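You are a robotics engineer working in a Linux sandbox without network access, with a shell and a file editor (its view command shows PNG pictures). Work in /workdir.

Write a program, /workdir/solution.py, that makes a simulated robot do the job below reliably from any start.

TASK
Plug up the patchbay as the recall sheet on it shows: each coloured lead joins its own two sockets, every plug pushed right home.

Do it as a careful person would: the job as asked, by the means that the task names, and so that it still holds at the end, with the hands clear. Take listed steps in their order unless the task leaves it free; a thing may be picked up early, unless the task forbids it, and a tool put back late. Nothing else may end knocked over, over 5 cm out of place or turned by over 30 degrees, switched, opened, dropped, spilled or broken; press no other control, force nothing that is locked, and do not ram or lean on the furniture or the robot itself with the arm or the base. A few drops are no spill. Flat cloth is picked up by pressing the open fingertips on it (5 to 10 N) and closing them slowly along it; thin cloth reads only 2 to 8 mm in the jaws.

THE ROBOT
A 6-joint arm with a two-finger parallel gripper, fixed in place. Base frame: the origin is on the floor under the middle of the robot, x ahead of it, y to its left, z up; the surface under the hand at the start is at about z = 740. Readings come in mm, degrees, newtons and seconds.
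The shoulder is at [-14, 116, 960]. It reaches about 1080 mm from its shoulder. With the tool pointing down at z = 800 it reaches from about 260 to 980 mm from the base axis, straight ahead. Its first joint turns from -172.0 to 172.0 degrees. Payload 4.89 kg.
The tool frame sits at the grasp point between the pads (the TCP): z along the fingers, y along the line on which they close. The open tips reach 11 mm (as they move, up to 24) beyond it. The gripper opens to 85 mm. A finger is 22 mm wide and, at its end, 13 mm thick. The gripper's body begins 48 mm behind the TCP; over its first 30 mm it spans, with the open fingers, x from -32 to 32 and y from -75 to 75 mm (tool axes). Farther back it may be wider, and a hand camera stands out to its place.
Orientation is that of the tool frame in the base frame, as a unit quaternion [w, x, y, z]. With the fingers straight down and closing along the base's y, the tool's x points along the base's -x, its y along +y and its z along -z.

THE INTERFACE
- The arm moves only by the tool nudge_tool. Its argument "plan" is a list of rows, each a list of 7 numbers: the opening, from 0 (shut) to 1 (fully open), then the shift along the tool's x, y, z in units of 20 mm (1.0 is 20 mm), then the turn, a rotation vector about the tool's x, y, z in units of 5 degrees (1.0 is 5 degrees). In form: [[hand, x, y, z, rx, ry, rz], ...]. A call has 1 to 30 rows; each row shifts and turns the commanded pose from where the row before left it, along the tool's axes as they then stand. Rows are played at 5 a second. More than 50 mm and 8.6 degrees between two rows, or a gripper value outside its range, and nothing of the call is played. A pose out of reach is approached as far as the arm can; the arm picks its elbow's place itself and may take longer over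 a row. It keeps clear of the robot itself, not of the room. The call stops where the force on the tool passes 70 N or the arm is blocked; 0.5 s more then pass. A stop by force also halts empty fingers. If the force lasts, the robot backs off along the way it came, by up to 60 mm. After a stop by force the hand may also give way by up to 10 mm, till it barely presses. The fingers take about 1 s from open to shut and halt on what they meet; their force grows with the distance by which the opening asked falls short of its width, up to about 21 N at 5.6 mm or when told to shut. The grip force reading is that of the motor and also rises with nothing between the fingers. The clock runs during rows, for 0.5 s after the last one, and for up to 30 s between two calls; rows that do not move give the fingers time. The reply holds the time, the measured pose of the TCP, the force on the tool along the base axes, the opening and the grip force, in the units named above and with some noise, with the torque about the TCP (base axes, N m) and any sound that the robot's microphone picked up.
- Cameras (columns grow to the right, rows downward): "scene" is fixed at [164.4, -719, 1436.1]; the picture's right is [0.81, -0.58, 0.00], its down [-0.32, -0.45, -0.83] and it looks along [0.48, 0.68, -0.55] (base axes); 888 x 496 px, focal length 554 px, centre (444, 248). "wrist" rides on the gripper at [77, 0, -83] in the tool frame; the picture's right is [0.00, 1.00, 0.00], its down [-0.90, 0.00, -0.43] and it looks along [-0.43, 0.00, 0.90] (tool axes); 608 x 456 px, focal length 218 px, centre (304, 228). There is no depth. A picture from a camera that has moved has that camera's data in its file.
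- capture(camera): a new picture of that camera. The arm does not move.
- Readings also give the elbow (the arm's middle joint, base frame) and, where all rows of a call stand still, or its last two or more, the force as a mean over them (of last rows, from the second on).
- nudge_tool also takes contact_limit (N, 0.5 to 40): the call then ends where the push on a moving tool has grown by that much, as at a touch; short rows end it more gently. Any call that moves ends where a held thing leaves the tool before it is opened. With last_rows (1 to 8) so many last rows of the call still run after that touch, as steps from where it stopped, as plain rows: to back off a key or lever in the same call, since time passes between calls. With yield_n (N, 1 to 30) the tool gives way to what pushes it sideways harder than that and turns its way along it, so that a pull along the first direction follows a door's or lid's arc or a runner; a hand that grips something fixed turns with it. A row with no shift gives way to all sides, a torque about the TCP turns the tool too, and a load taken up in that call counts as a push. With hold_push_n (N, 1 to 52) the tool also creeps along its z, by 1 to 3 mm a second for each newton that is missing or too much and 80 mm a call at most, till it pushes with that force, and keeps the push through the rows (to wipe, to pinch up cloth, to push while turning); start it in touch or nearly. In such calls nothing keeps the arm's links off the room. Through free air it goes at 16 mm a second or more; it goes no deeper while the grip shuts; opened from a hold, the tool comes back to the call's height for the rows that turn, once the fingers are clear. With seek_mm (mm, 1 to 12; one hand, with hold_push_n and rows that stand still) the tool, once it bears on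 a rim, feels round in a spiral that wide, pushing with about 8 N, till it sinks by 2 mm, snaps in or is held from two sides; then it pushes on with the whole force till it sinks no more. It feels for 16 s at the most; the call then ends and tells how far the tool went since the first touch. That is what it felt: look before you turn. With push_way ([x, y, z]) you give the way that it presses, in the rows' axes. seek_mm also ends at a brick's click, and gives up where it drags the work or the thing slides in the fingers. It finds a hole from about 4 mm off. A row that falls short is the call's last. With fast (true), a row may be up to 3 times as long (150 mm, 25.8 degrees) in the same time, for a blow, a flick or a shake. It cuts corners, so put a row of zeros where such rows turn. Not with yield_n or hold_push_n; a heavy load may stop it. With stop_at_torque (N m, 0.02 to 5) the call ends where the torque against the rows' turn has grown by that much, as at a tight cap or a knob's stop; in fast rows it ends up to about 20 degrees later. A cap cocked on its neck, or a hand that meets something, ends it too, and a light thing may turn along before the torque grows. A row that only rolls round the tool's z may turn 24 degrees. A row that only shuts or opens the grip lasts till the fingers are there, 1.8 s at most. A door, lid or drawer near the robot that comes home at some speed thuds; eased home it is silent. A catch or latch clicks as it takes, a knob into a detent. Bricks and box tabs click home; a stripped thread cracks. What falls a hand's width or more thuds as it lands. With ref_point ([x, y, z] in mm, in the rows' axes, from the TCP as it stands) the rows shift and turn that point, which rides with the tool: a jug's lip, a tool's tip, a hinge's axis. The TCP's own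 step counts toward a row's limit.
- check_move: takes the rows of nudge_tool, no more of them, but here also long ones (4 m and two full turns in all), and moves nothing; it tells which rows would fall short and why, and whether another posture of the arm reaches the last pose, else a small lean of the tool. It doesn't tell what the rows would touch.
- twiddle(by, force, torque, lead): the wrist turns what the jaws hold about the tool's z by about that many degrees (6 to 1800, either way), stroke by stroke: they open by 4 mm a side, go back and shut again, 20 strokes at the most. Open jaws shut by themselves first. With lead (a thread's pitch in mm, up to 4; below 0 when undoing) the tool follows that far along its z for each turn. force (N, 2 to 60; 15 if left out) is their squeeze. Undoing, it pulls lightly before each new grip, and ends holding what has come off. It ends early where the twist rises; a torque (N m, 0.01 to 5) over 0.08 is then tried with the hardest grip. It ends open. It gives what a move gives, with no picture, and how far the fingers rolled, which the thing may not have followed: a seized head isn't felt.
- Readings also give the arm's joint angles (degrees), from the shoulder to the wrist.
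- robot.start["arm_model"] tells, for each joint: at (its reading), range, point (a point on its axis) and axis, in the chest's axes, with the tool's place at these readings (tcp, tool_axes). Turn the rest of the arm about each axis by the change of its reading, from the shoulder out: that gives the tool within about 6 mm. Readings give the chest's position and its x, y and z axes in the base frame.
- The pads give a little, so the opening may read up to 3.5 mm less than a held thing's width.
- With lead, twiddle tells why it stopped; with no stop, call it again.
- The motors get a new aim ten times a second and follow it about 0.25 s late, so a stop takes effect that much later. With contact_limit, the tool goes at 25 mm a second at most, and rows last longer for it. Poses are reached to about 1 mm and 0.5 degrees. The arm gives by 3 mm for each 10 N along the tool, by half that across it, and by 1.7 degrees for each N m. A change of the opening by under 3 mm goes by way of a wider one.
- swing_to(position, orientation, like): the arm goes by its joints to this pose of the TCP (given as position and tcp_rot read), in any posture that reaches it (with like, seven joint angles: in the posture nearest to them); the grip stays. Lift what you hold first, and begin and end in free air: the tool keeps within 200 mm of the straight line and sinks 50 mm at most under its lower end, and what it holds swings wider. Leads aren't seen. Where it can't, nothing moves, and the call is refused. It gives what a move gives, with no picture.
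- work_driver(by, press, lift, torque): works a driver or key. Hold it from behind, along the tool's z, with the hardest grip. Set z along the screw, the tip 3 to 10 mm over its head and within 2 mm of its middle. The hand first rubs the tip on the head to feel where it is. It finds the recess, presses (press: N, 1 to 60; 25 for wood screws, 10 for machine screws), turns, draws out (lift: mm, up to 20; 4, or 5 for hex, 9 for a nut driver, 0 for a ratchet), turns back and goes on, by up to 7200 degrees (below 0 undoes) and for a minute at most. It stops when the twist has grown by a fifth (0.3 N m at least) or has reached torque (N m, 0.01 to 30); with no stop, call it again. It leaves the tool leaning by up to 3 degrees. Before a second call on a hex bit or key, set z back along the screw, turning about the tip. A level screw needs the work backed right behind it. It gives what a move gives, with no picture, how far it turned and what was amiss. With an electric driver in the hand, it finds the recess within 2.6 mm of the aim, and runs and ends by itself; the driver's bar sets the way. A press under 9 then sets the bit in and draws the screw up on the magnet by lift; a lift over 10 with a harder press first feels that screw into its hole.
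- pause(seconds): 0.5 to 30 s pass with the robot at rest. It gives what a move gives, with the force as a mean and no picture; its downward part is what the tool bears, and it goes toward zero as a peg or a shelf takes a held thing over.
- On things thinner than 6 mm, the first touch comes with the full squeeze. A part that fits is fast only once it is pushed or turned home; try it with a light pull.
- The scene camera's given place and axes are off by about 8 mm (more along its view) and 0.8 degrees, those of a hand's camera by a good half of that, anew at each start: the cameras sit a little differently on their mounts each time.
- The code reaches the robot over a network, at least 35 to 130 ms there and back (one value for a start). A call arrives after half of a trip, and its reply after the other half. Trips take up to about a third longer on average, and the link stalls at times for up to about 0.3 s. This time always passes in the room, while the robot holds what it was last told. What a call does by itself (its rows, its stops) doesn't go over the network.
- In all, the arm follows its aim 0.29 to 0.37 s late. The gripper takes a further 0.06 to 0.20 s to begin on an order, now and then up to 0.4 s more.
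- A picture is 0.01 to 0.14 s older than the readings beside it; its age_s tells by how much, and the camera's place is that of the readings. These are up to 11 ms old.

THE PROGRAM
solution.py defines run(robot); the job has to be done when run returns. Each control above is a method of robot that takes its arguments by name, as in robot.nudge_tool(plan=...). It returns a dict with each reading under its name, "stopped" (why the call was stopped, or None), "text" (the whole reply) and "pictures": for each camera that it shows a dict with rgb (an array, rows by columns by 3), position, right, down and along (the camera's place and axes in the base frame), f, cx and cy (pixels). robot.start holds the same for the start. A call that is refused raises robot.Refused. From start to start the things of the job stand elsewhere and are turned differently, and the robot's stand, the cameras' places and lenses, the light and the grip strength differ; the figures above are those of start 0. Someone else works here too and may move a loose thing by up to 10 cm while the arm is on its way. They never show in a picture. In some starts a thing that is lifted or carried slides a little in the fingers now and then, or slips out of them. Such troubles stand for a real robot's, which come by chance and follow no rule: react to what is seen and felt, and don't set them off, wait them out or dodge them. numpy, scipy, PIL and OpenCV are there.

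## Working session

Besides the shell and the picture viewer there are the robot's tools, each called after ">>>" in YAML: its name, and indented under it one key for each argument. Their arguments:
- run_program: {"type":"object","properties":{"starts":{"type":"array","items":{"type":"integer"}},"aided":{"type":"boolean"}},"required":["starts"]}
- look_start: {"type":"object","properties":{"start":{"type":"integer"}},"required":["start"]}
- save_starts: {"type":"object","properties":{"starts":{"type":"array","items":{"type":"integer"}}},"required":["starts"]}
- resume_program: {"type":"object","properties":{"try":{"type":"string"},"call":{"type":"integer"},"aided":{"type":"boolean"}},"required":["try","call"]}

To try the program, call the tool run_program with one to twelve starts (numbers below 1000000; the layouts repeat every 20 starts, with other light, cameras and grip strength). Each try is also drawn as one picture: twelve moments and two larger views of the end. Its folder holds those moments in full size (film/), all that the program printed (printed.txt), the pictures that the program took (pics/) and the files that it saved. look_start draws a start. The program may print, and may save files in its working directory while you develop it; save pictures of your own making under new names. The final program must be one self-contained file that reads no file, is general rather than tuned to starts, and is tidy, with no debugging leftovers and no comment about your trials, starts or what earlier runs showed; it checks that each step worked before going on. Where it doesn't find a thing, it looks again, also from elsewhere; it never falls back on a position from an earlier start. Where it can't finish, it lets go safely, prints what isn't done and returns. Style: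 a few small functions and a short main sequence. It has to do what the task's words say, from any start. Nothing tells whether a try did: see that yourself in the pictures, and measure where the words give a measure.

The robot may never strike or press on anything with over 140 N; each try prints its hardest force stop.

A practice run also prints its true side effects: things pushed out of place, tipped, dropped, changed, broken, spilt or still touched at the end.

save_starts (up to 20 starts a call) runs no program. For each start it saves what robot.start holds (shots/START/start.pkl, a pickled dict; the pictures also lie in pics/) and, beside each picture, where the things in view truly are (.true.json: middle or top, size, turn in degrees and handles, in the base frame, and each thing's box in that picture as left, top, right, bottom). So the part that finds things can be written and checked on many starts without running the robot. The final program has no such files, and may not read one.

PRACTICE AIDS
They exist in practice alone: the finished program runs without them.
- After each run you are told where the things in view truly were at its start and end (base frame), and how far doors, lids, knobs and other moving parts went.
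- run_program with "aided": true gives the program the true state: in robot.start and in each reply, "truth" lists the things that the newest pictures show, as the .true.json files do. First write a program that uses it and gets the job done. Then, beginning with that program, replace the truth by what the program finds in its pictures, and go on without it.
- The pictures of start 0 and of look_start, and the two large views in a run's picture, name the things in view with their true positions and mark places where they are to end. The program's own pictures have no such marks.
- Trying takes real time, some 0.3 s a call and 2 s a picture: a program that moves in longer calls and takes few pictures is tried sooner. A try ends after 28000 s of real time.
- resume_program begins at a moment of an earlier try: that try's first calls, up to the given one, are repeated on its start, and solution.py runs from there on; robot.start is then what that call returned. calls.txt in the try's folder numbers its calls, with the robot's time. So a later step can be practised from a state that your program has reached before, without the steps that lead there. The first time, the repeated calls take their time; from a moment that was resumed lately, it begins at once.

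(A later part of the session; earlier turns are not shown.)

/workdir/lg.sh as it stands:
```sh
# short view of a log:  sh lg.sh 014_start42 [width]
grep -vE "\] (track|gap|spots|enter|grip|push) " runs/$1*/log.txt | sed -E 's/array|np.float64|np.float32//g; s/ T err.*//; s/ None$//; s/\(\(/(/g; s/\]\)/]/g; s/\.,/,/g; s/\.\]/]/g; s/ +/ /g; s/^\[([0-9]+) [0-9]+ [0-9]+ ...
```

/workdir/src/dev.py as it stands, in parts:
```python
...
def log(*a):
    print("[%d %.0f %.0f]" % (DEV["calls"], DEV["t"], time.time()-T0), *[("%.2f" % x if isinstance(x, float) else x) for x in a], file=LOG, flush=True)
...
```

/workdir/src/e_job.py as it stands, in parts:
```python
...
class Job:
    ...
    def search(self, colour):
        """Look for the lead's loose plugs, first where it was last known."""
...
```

View /workdir/runs/015_start53/film.png

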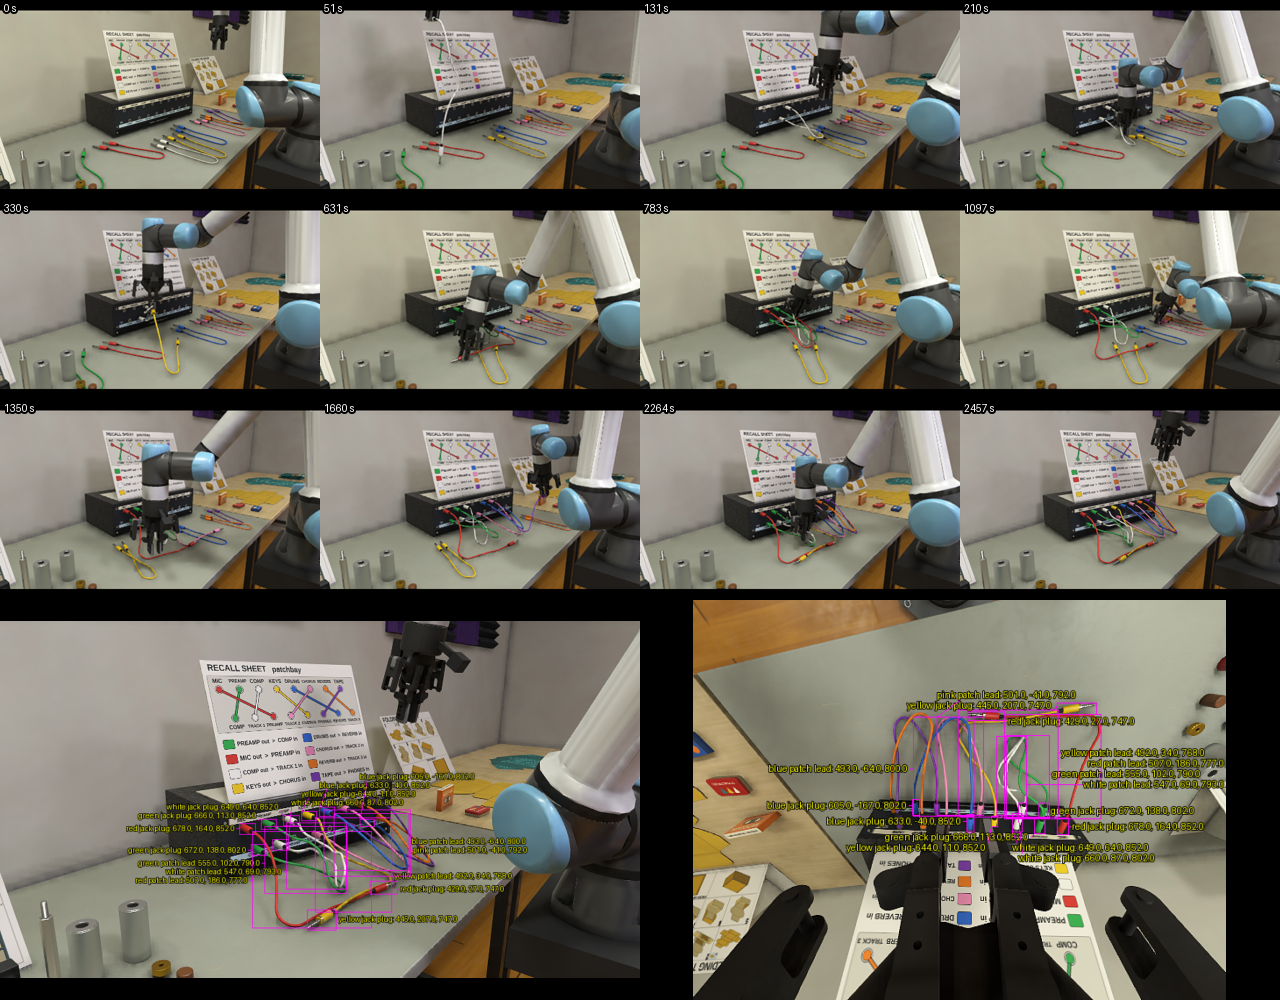

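```bash
cd /workdir && sed -n '/^\[47 /,/^\[63 /p' runs/015_start53/log.txt | grep '^\[' | cut -c1-200; echo; sed -n '/^\[321 /,/^\[334 /p' runs/015_start53/log.txt | grep '^\[' | cut -c1-200; grep -E "CAME|RACK|STOP|HEARD" runs/015_start53/log.txt | cut -c1-170; grep -E "\] grip" runs/015_start53/log.txt | cut -c1-120
```

```text
[47 89 226] shut 13.90 [  4.9  -0.  -20.2   0.   -0. ] [ 0.4 -0.8  0.6]
[50 95 254] track [-0.   0.1  0.   0. ] 11
[50 95 254] grip [  4.9  -0.  -20.2   0.   -0. ] [  5.6  -0.  -18.8   0.    4.9] 0.93 14.10 None
[55 103 281] enter [-29.5   0.1   0.1] [-1.2  0.6 -0.4]
[56 109 305]    STOP stopped in row 3: it sank and bears again, or is held from two sides; the commanded pose is now the measured one
[56 109 305] seek [-18.2  -0.2   4.2] [-1.2  1.2 -0.4]  the tool's z of: [170.0, -170.0]
[57 111 314] push [-13.2   0.2   4. ] [ 2.   0.4 -0.2] 0
[59 113 322] gap 2 15.32 0.53
[61 116 327] == white 2 0.00 ['missed']
[63 119 333] search (-228, 286) []

[321 587 1298] shut 13.80 [  5.1  -0.  -18.9  -0.    0. ] [ 0. -1.  0.]
[326 600 1316] track [ 0.5 -0.1  0.   0. ] 6
[326 600 1316] grip [  5.1  -0.  -18.9  -0.    0. ] [  4.9  -0.  -19.    0.   -0.2] 0.87 13.80 None
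[329 606 1329] enter [-27.1   0.1  -0.2] [-4.7  0.9 -0.6]
[330 611 1341]    STOP stopped in row 3: it sank and bears again, or is held from two sides; the commanded pose is now the measured one
[330 611 1341] seek [-21.6  -0.3   0.4] [-5.3 -0.1 -0.7] ool's z of: [180.0, -170.0]
[331 614 1348] push [-17.5  -0.6   1.5] [-12.5  -0.7   2.7] 1
[334 620 1360] == red 0 0.00 []
[56 109 305]    STOP stopped in row 3: it sank and bears again, or is held from two sides; the commanded pose is now the measured one
[330 611 1341]    STOP stopped in row 3: it sank and bears again, or is held from two sides; the commanded pose is now the measured one
[355 658 1406] CAME OUT 10
[996 1936 3614]    STOP stopped in row 4: the force on the tool passed its limit at 79 N (the readings are from after the stop); the commanded pose is now the measured on
[31 57 143] grip [  5.2  -0.  -20.    0.    0.1] [  5.1  -0.  -19.8   0.    1.6] 0.80 14.10 None
[50 95 254] grip [  4.9  -0.  -20.2   0.   -0. ] [  5.6  -0.  -18.8   0.    4.9] 0.93 14.10 None
[288 525 1229] grip [  5.2  -0.  -19.2  -0.    0.1] [  4.7  -0.  -19.4   0.    1. ] 1.00 13.90 None
[305 558 1269] grip [  3.9   0.  -19.1  -0.   -0.1] [  3.2  -0.  -19.4   0.   -1. ] 0.73 13.70 None
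[326 600 1316] grip [  5.1  -0.  -18.9  -0.    0. ] [  4.9  -0.  -19.    0.   -0.2] 0.87 13.80 None
[345 639 1382] grip [  5.4  -0.  -18.8   0.   -0.2] [  4.7  -0.  -19.    0.   -0.2] 1.00 13.80 None
[418 777 1621] grip [  4.3  -0.  -19.3  -0.   -0.2] [  2.8  -0.  -19.9   0.   -0.3] 1.00 14.30 None
[455 871 1818] grip [  4.5   0.  -19.1  -0.    0.3] [  3.7  -0.  -19.7   0.    1.1] 0.93 14.20 None
[493 965 2030] grip [  4.6  -0.  -19.6   0.   -0. ] [  3.7  -0.  -20.3   0.    0.8] 0.93 14.20 None
[515 1016 2155] grip [  4.4   0.  -21.2  -0.   -0.1] [  4.5  -0.  -20.9   0.    0.2] 1.00 13.50 None
[563 1111 2309] grip [  4.3   0.  -20.1  -0.   -0.2] [  4.   -0.  -20.3   0.   -0. ] 0.93 14.10 None
[729 1409 2656] grip [  4.9   0.  -20.2   0.    0.1] [  4.4  -0.  -20.6   0.    0. ] 1.00 13.90 None
[749 1451 2727] grip [  4.2  -0.  -19.3  -0.    0.3] [  3.4   0.  -19.5  -0.   -0.3] 0.87 13.90 None
[787 1528 2839] grip [  5.9   0.  -19.9  -0.    0.1] [  5.4  -0.  -20.1   0.    1. ] 0.93 14.00 None
[830 1630 3034] grip [  5.8   0.  -18.8   0.    0.1] [  4.4  -0.  -19.4   0.    0.6] 1.00 14.00 None
[847 1664 3090] grip [  4.9  -0.  -20.1   0.   -0.2] [  3.5   0.  -20.4   0.    1.2] 0.87 13.70 None
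[869 1709 3165] grip [  3.9   0.  -20.8  -0.   -0.1] [  3.8  -0.  -20.5   0.    0.3] 1.00 14.20 None
[885 1745 3227] grip [  5.5   0.  -18.6   0.   -0.2] [  5.1  -0.  -18.7   0.    0.6] 0.93 14.00 None
[906 1787 3295] grip [  6.5  -0.  -19.3   0.   -0.1] [  6.2  -0.  -19.4   0.    0.1] 1.00 14.20 None
```

```bash
cd /workdir && sh lg.sh 015_start63 135 | grep -vE "^[0-9]+ (cable \[)" | sed -n '/== blue 14/,$p' | sed -E "s/\['(missed|pulled|home|changed)'.*//" | head -100
```

```text
245 == blue 14 0.00 []
249 search (-101, -86) [([-173, -133, 7], 84, 0.76, (114.0)), ([-149, -130, 7], 60, 0.7, (70.0))]
251 fit [-148.2 -129.4 8.7] [58.5 -0.2] 0.83
253 down [ 1.5 -1.2 7.3] [2. 1.6 1.7]
256 == blue 14 0.00 
260 search (-149, -130) [([-147, -133, 7], 44, 0.92, (329.0))]
266 down [1.7 1.8 1.6] [0. 0.1 0.3]
267 cable shut 3.40 [-200.3 -301.4 25.6]
270 pulled [-300.7 300.9 44.9] 3.40 [-0.3 0.2 0.9]
272 == blue 14 0.00 
276 search (-90, 300) [([-132, 330, 7], 12, 0.99, (6.0)), ([-102, 298, 7], 4, 0.97, (4.0))]
278 fit [-131. 329. 9] [ 8.6 -1.6] 1.00
280 down [ 0.1 0.7 -1.8] [ 0.5 -0.4 0.5]
282 shut 14.00 [ 5. -0. -19.6 -0. 0.3] [-0.1 -1. 0.6]
293 == blue 4 0.00 []
295 search (-180, -313) [([-185, -312, 7], -76, 0.98, (2.0))]
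297 fit [-185.8 -312.3 9.1] [-75.1 -5.2] 1.00
299 down [ 1.4 -0.8 -0.9] [-0.1 0. -0.4]
301 shut 14.20 [ 4. 0. -19.8 -0. -0. ] [ 0.7 -0.4 0.7]
312 == purple 7 0.00 []
314 search (-280, 59) [([-270, 42, 7], 100, 0.91, (9.0))]
316 fit [-271.7 43.1 8. ] [104.2 -0.9] 1.00
318 down [ 1.5 -1.2 -0.7] [ 0.5 -0.2 -0.1]
320 shut 14.10 [ 5.9 0. -19.9 -0. 0.1] [0.4 0.5 0.1]
329 == orange 15 38.00 []
333 search (-151, -238) [([-160, -237, 7], 4, 0.99, (51.0)), ([-140, -259, 7], 12, 0.99, (40.0))]
335 fit [-140.1 -258.5 8.2] [ 9.8 -0.8] 1.00
337 down [-0.9 -1.1 10.9] [ 0. 0.8 -0.5]
339 == orange 15 38.00 
343 search (-140, -259) [([-160, -238, 7], 4, 1.0, (77.0)), ([-140, -258, 7], 12, 0.99, (349.0))]
345 fit [-160.9 -237.6 8.5] [ 3.9 -1.1] 1.00
347 down [-0.4 -0.3 4. ] [ 0.3 -0.1 0.9]
349 == orange 15 38.00 
353 search (-160, -238) [([-161, -239, 7], 4, 1.0, (368.0)), ([-140, -258, 7], 12, 0.99, (349.0))]
359 down [ 0.8 -0.1 1.4] [ 0.4 1.3 -0.7]
360 cable shut 4.40 [-305.9 -243.7 25.7]
363 pulled [-300.4 -299.7 45.8] 4.40 [ 0.5 -0.8 1.1]
365 == orange 15 38.00 
369 search (-90, -300) [([-127, -262, 7], 12, 1.0, (9.0)), ([-152, -281, 7], -4, 0.89, (77.0))]
371 fit [-127.6 -261.3 8.3] [11.9 -0.8] 1.00
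373 down [-0.4 -0.5 6.2] [-0.1 0. -0.4]
375 == orange 15 38.00 
379 search (-127, -262) [([-127, -262, 7], 12, 1.0, (300.0)), ([-153, -283, 7], -12, 0.99, (60.0))]
381 fit [-154.1 -283.5 8.6] [-10.2 -2.7] 1.00
383 down [1. 0.4 5.3] [-0.4 0.2 0.8]
385 == orange 15 38.00 
389 search (-153, -283) [([-127, -260, 7], 12, 1.0, (304.0)), ([-153, -284, 7], -12, 1.0, (355.0))]
395 down [ 0.1 -0.2 1.5] [-0.3 0.6 0.3]
396 cable shut 4.40 [-302.4 -298.9 25.8]
399 pulled [-299.8 -299.2 44.4] 4.40 [ 0.1 -1. 0. ]
401 == orange 15 38.00 
405 search (-90, -300) [([-136, -272, 7], 12, 0.98, (32.0)), ([-119, -304, 7], -12, 0.97, (9.0))]
407 fit [-119.3 -303. 8.8] [-8.3 -1.4] 1.00
409 down [-0.8 0.2 -1.8] [-0.1 0.4 0.8]
411 shut 13.90 [ 5.8 0. -19.7 -0. 0.1] [-0.8 0.4 0.3]
422 == orange 6 0.00 []
424 search (-280, -45) [([-231, -103, 7], 116, 0.9, (inf))]
430 down [-0.3 1.3 1.6] [-1.1 0.9 -0.9]
431 cable shut 3.30 [-191.3 -171.6 25.5]
436 pulled [-280.8 -86.5 44.6] 3.30 [0.2 0.1 0.5]
438 == orange 6 0.00 
440 search (-280, -5) [([-303, -16, 7], 124, 0.98, (inf))]
446 down [0.8 0.2 1.4] [-0.4 -0.1 0.7]
447 cable shut 3.20 [-273.4 -63.4 25.4]
451 pulled [-279.8 -105.5 44.2] 3.20 [ 0.3 -0.5 -0.5]
453 == orange 6 0.00 
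455 search (-280, -25) [([-292, -51, 7], 116, 0.98, (inf))]
461 down [ 0.9 -0.2 1.4] [0.7 0.8 0.2]
462 cable shut 3.20 [-267.9 -99.1 25.4]
466 pulled [-279.7 -86.2 45. ] 3.20 [-0.5 0.1 0.1]
468 == orange 6 0.00 
470 search (-280, -5) [([-289, -34, 7], 108, 0.96, (inf))]
476 down [0.5 1.4 1.5] [-0.8 0.3 0. ]
477 cable shut 3.20 [-267.1 -83.6 25.5]
481 pulled [-279.5 -107.2 45.5] 3.20 [ 0.5 -0.4 0. ]
483 == orange 6 0.00 
485 search (-280, -25) [([-293, -54, 7], 116, 0.96, (inf))]
491 down [0.2 1. 1.3] [ 0.5 -0.5 0.9]
492 cable shut 3.40 [-267.4 -104.4 25.4]
496 pulled [-279.6 -106. 44.3] 3.40 [-0.1 -0.4 -0.3]
498 == orange 6 0.00 
500 search (-280, -25) [([-292, -50, 7], 116, 0.97, (inf))]
506 down [-0.3 -0.2 1.3] [ 0.3 -0.1 0. ]
507 cable shut 3.20 [-268.5 -102.1 25.3]
511 pulled [-279.8 -125.1 44.8] 3.20 [-0.2 -0.7 -0.4]
513 == orange 6 0.00 
515 search (-280, -45) [([-293, -69, 7], 116, 0.99, (inf))]
521 down [0.5 0.7 1.4] [0.4 0.6 0.9]
522 cable shut 3.70 [-268.2 -117.4 25.4]
526 pulled [-280.9 -86.4 44.3] 3.70 [ 0.1 -0.7 -0.3]
528 == orange 6 0.00 
530 search (-280, -5) [([-293, -35, 7], 116, 0.98, (inf))]
536 down [0.8 0.9 1.4] [-0.1 -0.2 0.4]
537 cable shut 3.50 [-268.1 -83.3 25.4]
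541 pulled [-280.4 -126.7 44.7] 3.50 [ 0. -0.5 -0.6]
543 == orange 6 0.00 
545 search (-280, -45) [([-296, -73, 7], 116, 1.0, (inf))]
551 down [-0.2 -0. 1.4] [-0.9 0.1 0.4]
552 cable shut 3.20 [-270. -122.2 25.5]
556 pulled [-279.6 -85.7 44.1] 3.20 [ 0.8 0. -0.6]
```

View /workdir/runs/015_start63/film.png

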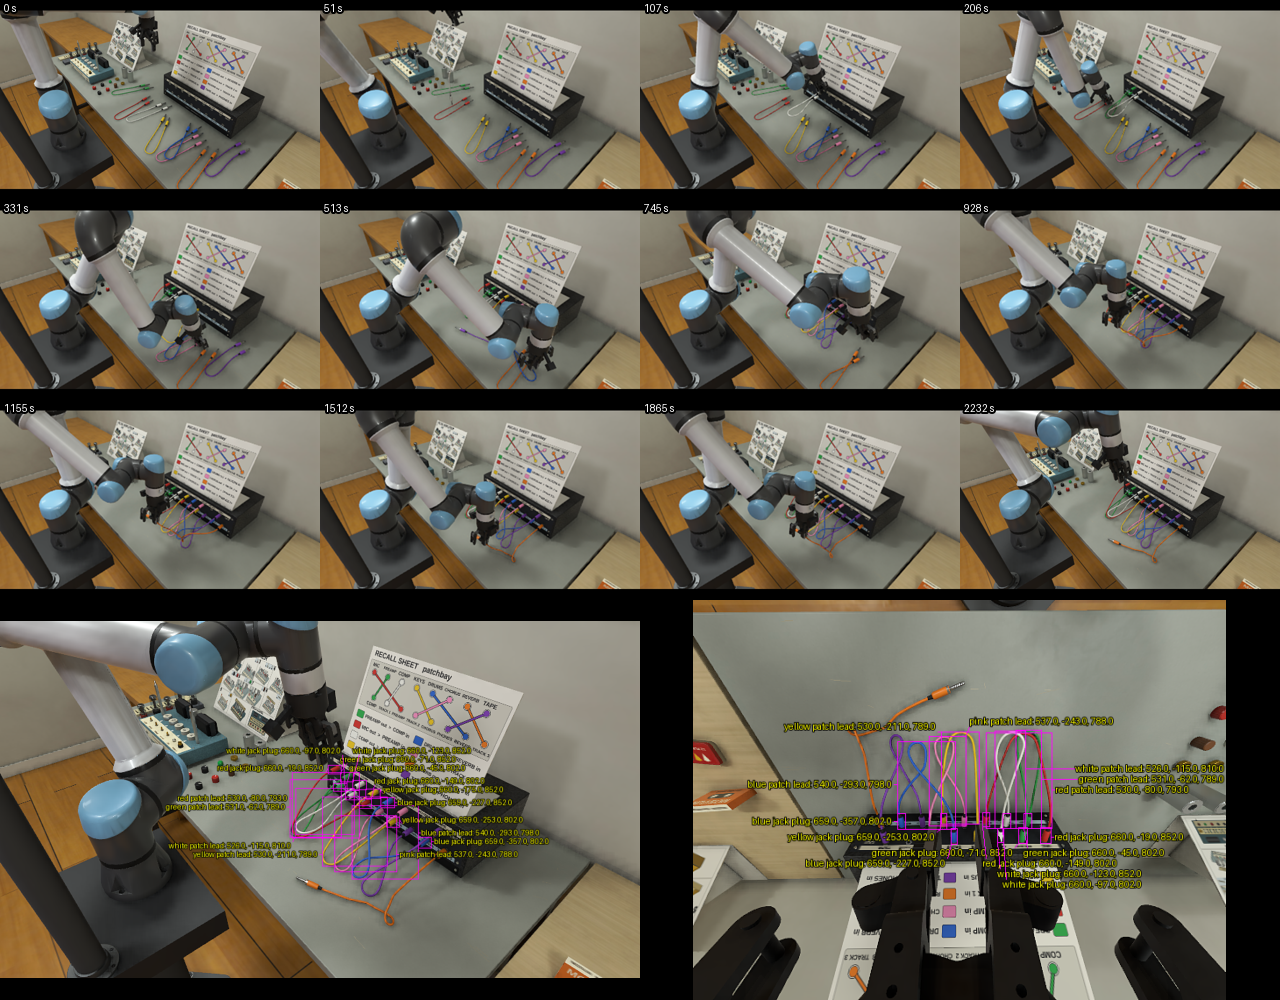

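```bash
cd /workdir && cat > tries.py <<'E'
import sys,re,glob
# prints only the steps that were not a plain success
L=[l for l in open(glob.glob('runs/%s*'%sys.argv[1])[0]+'/log.txt') if l.startswith('[')]
blocks=[]
for l in L:
    if '] == ' in l: blocks.append([])
    if blocks: blocks[-1].append(l)
def short(l):
    l=re.sub(r'array|np.float64|np.float32| T err.*| None$','',l.rstrip()); l=re.sub(r'^\[(\d+) \d+ \d+\]',r'\1',l)
    l=l.replace('((','(').replace('])',']').replace('.,',',').replace('.]',']'); l=re.sub(r"\['(missed|pulled|home|changed).*",'',l)
    return re.sub(' +',' ',l)[:125]
for b in blocks:
    ok=sum('] push' in l for l in b)==1 and any('] push' in l and l.endswith(' 1\n') for l in b) and not any(k in l for l in b for k in('seek','STOP','HEARD','SHORT','CAME'))
    if ok and b[0].rstrip().endswith('[]'): continue
    for l in b:
        if re.search(r'\] (track|spots|cable \[|shut)',l) or ok and not re.search(r'\] (==|search)',l): continue
        if '] gap' in l and b is blocks[-1]: continue
        print(short(l))
E
python3 tries.py 015_start48 | grep -v fit; echo; python3 tries.py 015_start50 | grep -v fit
```

```text
116 == red 0 0.00 []
118 search (-220, 255) [([-235, 203, 7], 100, 0.91, (12.0))]
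120 lost at hover
122 == red 0 0.00 
124 search (-235, 203) [([-234, 204, 7], 100, 0.96, (303.0))]
130 down [ 0.9 -0.1 1. ] [ 1.5 -0.3 0.7]
131 cable shut 4.10 [-223.2 160.1 25.4]
133 pulled [-224.6 160.3 44.7] 4.10 [-1.1 0.8 -0.3]
135 == red 0 0.00 
137 search (-220, 255) [([-231, 202, 7], 108, 0.9, (13.0))]
209 == yellow 3 0.00 []
211 search (-280, 111) [([-242, 148, 7], 92, 0.87, (16.0))]
215 down [ 4.9 -1.6 17. ] [4.3 0.5 2.4]
218 == yellow 3 0.00 
220 search (-242, 148) [([-241, 147, 7], 92, 0.95, (309.0))]
226 down [ 2.5 -0.2 17.4] [ 5.2 -2. 2.8]
227 cable shut 3.90 [-232.2 108.5 43.6]
229 pulled [-234.3 108.8 63. ] 3.80 [ 4.3 -0.8 0.9]
232 == yellow 3 0.00 
234 search (-280, 151) [([-241, 147, 7], 92, 0.84, (17.0))]
275 == blue 14 0.00 []
279 search (-138, -56) [([-126, -76, 7], 4, 0.99, (381.0))]
285 down [-0.2 -0.3 1.1] [0.2 0.4 1. ]
286 cable shut 4.30 [-309.3 -109.5 25.3]
289 pulled [-300.5 299.4 46. ] 4.30 [0. 0.3 1.1]
291 == blue 14 0.00 
295 search (-90, 300) [([-112, 276, 7], -12, 1.0, (56.0)), ([-121, 253, 7], -20, 0.94, (91.0))]
299 down [-0.8 0.1 11.5] [-0.1 -0.3 0. ]
301 == blue 14 0.00 
305 search (-112, 276) [([-112, 275, 7], -12, 0.98, (355.0)), ([-121, 253, 7], -20, 0.95, (86.0))]
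309 down [-0.8 -0.2 11.1] [-0.1 0.5 -0.3]
311 == blue 14 0.00 
315 search (-121, 253) [([-121, 253, 7], -20, 0.97, (384.0)), ([-111, 274, 7], -12, 0.94, (369.0))]
321 down [0.6 1.2 1.1] [0. 0. 0.8]
322 cable shut 4.40 [-292.4 300.6 25.5]
325 pulled [-301. 301.9 45.2] 4.40 [ 0.5 -0.5 1. ]
327 == blue 14 0.00 
331 search (-90, 300) [([-103, 287, 7], -4, 0.79, (49.0)), ([-115, 272, 7], -12, 0.78, (78.0))]
335 down [ 0.3 0.2 13.4] [-0.5 0.1 -1.1]
337 == blue 14 0.00 
341 search (-103, 287) [([-115, 272, 7], -12, 0.8, (75.0)), ([-103, 287, 7], -4, 0.77, (350.0))]
345 down [0.2 0.6 9.8] [ 0. -0.4 -0.9]
347 == blue 14 0.00 
351 search (-115, 272) [([-115, 275, 7], -4, 0.8, (348.0)), ([-102, 286, 7], -12, 0.79, (354.0))]
357 down [-0.3 -0.7 1. ] [-0.1 -0.2 0.3]
358 cable shut 4.30 [-290. 267.9 25. ]
361 pulled [-300.8 299.8 44.5] 4.30 [ 0.3 -0.2 0. ]
363 == blue 14 0.00 
367 search (-90, 300) [([-127, 283, 7], -12, 0.95, (8.0)), ([-128, 241, 7], -28, 0.93, (13.0))]
423 == orange 15 38.00 []
427 search (-139, -269) [([-127, -281, 7], -4, 0.97, (20.0)), ([-151, -258, 7], -12, 0.97, (62.0))]
431 down [ 0.1 -0.7 11.5] [0. 0.7 0.5]
433 == orange 15 38.00 
437 search (-127, -281) [([-151, -257, 7], -12, 0.98, (58.0)), ([-127, -281, 7], -4, 0.97, (317.0))]
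441 down [-0.8 -0.1 3.5] [ 0.2 -0.1 0.7]
443 == orange 15 38.00 
447 search (-151, -257) [([-152, -257, 7], -12, 0.96, (352.0)), ([-128, -280, 7], -4, 0.92, (328.0))]
453 down [-0.1 -0.9 1.1] [0.2 0.2 0.2]
454 cable shut 4.30 [-262.3 -291.6 25.2]
457 pulled [-299.1 -299.7 46.1] 4.80 [1.4 0.9 0.1]
459 == orange 15 38.00 
463 search (-90, -300) [([-176, -294, 7], 4, 0.88, (89.0)), ([-166, -276, 7], -12, 0.86, (84.0))]
467 down [-0.2 -0.3 9.5] [-0.9 0.3 -0.3]
469 == orange 15 38.00 
473 search (-176, -294) [([-175, -294, 7], 4, 0.87, (379.0)), ([-166, -276, 7], -12, 0.74, (95.0))]
477 down [-0. -0.2 12.6] [0.7 0.3 0.5]
479 == orange 15 38.00 
483 search (-166, -276) [([-174, -295, 7], 4, 0.88, (388.0)), ([-167, -276, 7], -12, 0.78, (393.0))]
489 down [ 0.8 -0.6 1.1] [0. 0.4 0. ]
490 cable shut 3.70 [-265.8 -308.2 25.1]
493 pulled [-299.2 -299.8 43.9] 3.70 [-0.5 -0.3 -0.9]
495 == orange 15 38.00 
499 search (-90, -300) [([-182, -290, 7], -20, 1.0, (26.0))]
503 down [-0.2 0.2 12.5] [-0.8 -0.4 0.4]
505 == orange 15 38.00 
509 search (-182, -290) [([-207, -307, 7], -4, 1.0, (53.0)), ([-181, -290, 7], -20, 0.99, (328.0))]
513 down [0.6 0.5 5.6] [-0.4 -0.4 0.8]
515 == orange 15 38.00 
519 search (-207, -307) [([-205, -307, 7], -4, 0.97, (353.0)), ([-181, -289, 7], -20, 0.93, (339.0))]
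525 down [ 0.5 -0.6 0.9] [-0.4 0.1 0.6]
526 cable shut 3.50 [-264.8 -263.3 24.9]
529 pulled [-299.1 -299.5 45.7] 3.50 [-0.4 -0.7 0.2]
531 == orange 15 38.00 
535 search (-90, -300) []
537 search (-200, -210) [([-214, -306, 7], -12, 0.99, (24.0)), ([-226, -279, 7], 28, 0.98, (46.0))]

81 == green 1 0.00 []
83 search (-220, 319) [([-239, 337, 7], 84, 0.92, (9.0))]
87 down [-0.8 -3.2 -2.3] [-0.3 0.4 0.1]
92 grip [ 8.4 -0. -19.5 0. 0.1] [ 7.6 0. -20.2 -0. 0.7] 1.00 13.70
97 enter [-21.2 0. -0.7] [-2.8 -2.8 1.7]
98 push [-9.2 -0.1 -1.1] [ 2.8 -1.8 2.1] 0
101 gap 1 10.01 1.00
105 push [-0.4 -0.1 0.8] [-13.6 -1.9 3.5] 1
131 == red 0 0.00 []
133 search (-220, 255) [([-253, 185, 7], 124, 0.94, (13.0))]
135 lost at hover
137 == red 0 0.00 
139 search (-253, 185) [([-251, 187, 7], 116, 0.91, (308.0))]
145 down [ 2.7 0.8 14.8] [2.8 0.1 1.4]
146 cable shut 3.30 [-229.2 148.2 39.9]
148 pulled [-230.4 146.5 51. ] 3.30 [3.6 0.5 1.1]
151 == red 0 0.00 
153 search (-220, 255) [([-253, 186, 7], 124, 0.94, (13.0))]
155 lost at hover
157 == red 0 0.00 
159 search (-253, 186) [([-251, 187, 7], 116, 0.92, (307.0))]
165 down [ 1. -1.6 0.6] [-0.5 0.2 0. ]
166 cable shut 3.60 [-234.7 148.5 24.7]
170 pulled [-221.4 174.6 46.4] 3.60 [0.4 0.1 0.3]
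172 == red 0 0.00 
174 search (-220, 255) [([-234, 218, 7], 116, 0.94, (9.0))]
212 == yellow 12 0.00 []
216 search (-91, 88) [([-79, 132, 7], 12, 0.97, (340.0))]
222 down [-0.3 -2.1 0.5] [1.5 0.4 0.3]
223 cable shut 4.50 [-266.9 118.7 24.9]
226 pulled [-302.5 301.7 47.7] 4.50 [ 0.5 -0.1 0.8]
228 == yellow 12 0.00 
232 search (-90, 300) [([-116, 303, 7], 4, 0.78, (90.0)), ([-107, 320, 7], 4, 0.69, (89.0))]
236 down [ 1. -0.6 11.8] [-0.1 -0.9 -0.8]
238 == yellow 12 0.00 
242 search (-116, 303) [([-116, 303, 7], 4, 0.81, (383.0)), ([-107, 318, 7], 4, 0.73, (76.0))]
246 down [ 1.6 -0.3 12.6] [-0.7 0. 0.6]
248 == yellow 12 0.00 
252 search (-107, 318) [([-116, 303, 7], 4, 0.81, (388.0)), ([-108, 318, 7], 4, 0.72, (372.0))]
258 down [1.5 1.5 0.6] [ 0.1 -0.1 -0.4]
259 cable shut 4.40 [-288.1 299.1 24.8]
262 pulled [-301.9 301. 44.8] 4.40 [1. 0.2 1.5]
264 == yellow 12 0.00 
268 search (-90, 300) [([-122, 303, 7], -4, 0.97, (58.0)), ([-104, 327, 7], 12, 0.97, (22.0))]
272 down [-1.2 0.9 8.4] [-0.1 -0.5 0.1]
274 == yellow 12 0.00 
278 search (-104, 327) [([-105, 327, 7], 12, 1.0, (321.0)), ([-121, 301, 7], -4, 0.97, (57.0))]
357 == blue 14 0.00 []
361 search (-124, 3) []
363 search (-234, 2) [([-124, -18, 7], 4, 0.68, (408.0))]
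369 down [-2.3 -0.9 0.5] [ 0.1 -0.8 1.3]
370 cable shut 4.40 [-305.8 -15.9 24.6]
373 pulled [-297.9 300.7 46.3] 4.40 [ 0.7 -0.2 0.1]
375 == blue 14 0.00 
379 search (-90, 300) [([-118, 264, 7], -4, 0.97, (64.0)), ([-131, 247, 7], -12, 0.96, (102.0))]
383 down [ 0.2 0.1 11.5] [-0.4 0.1 1.1]
385 == blue 14 0.00 
389 search (-118, 264) [([-118, 264, 7], -4, 0.99, (358.0)), ([-131, 247, 7], -12, 0.97, (98.0))]
393 down [-0.1 0.5 12.7] [-0.2 -0.6 0. ]
395 == blue 14 0.00 
399 search (-131, 247) [([-117, 264, 7], -4, 0.97, (360.0)), ([-132, 248, 7], -12, 0.95, (393.0))]
405 down [ 0.4 -0.6 0.5] [ 1.5 -0.2 0.4]
406 cable shut 4.50 [-292. 313.9 24.6]
409 pulled [-298.9 302.3 46.5] 4.50 [0. 0.1 0.7]
411 == blue 14 0.00 
415 search (-90, 300) [([-119, 269, 7], 4, 0.98, (6.0)), ([-101, 308, 7], 12, 0.95, (5.0))]
496 == orange 6 0.00 []
498 search (-280, -45) [([-235, -41, 7], 92, 0.89, (69.0))]
502 down [ 3.2 1.2 11.1] [4.5 0.7 2.4]
505 == orange 6 0.00 
507 search (-235, -41) [([-237, -40, 7], 92, 0.95, (348.0))]
513 down [-0.3 -0.4 0.6] [ 0.2 -0.7 1.1]
514 cable shut 3.50 [-240.1 -81.5 24.7]
518 pulled [-281.2 -87.8 45.2] 3.50 [0.1 0. 0.4]
520 == orange 6 0.00 
522 search (-280, -5) [([-284, -48, 7], 108, 0.83, (18.0))]
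```

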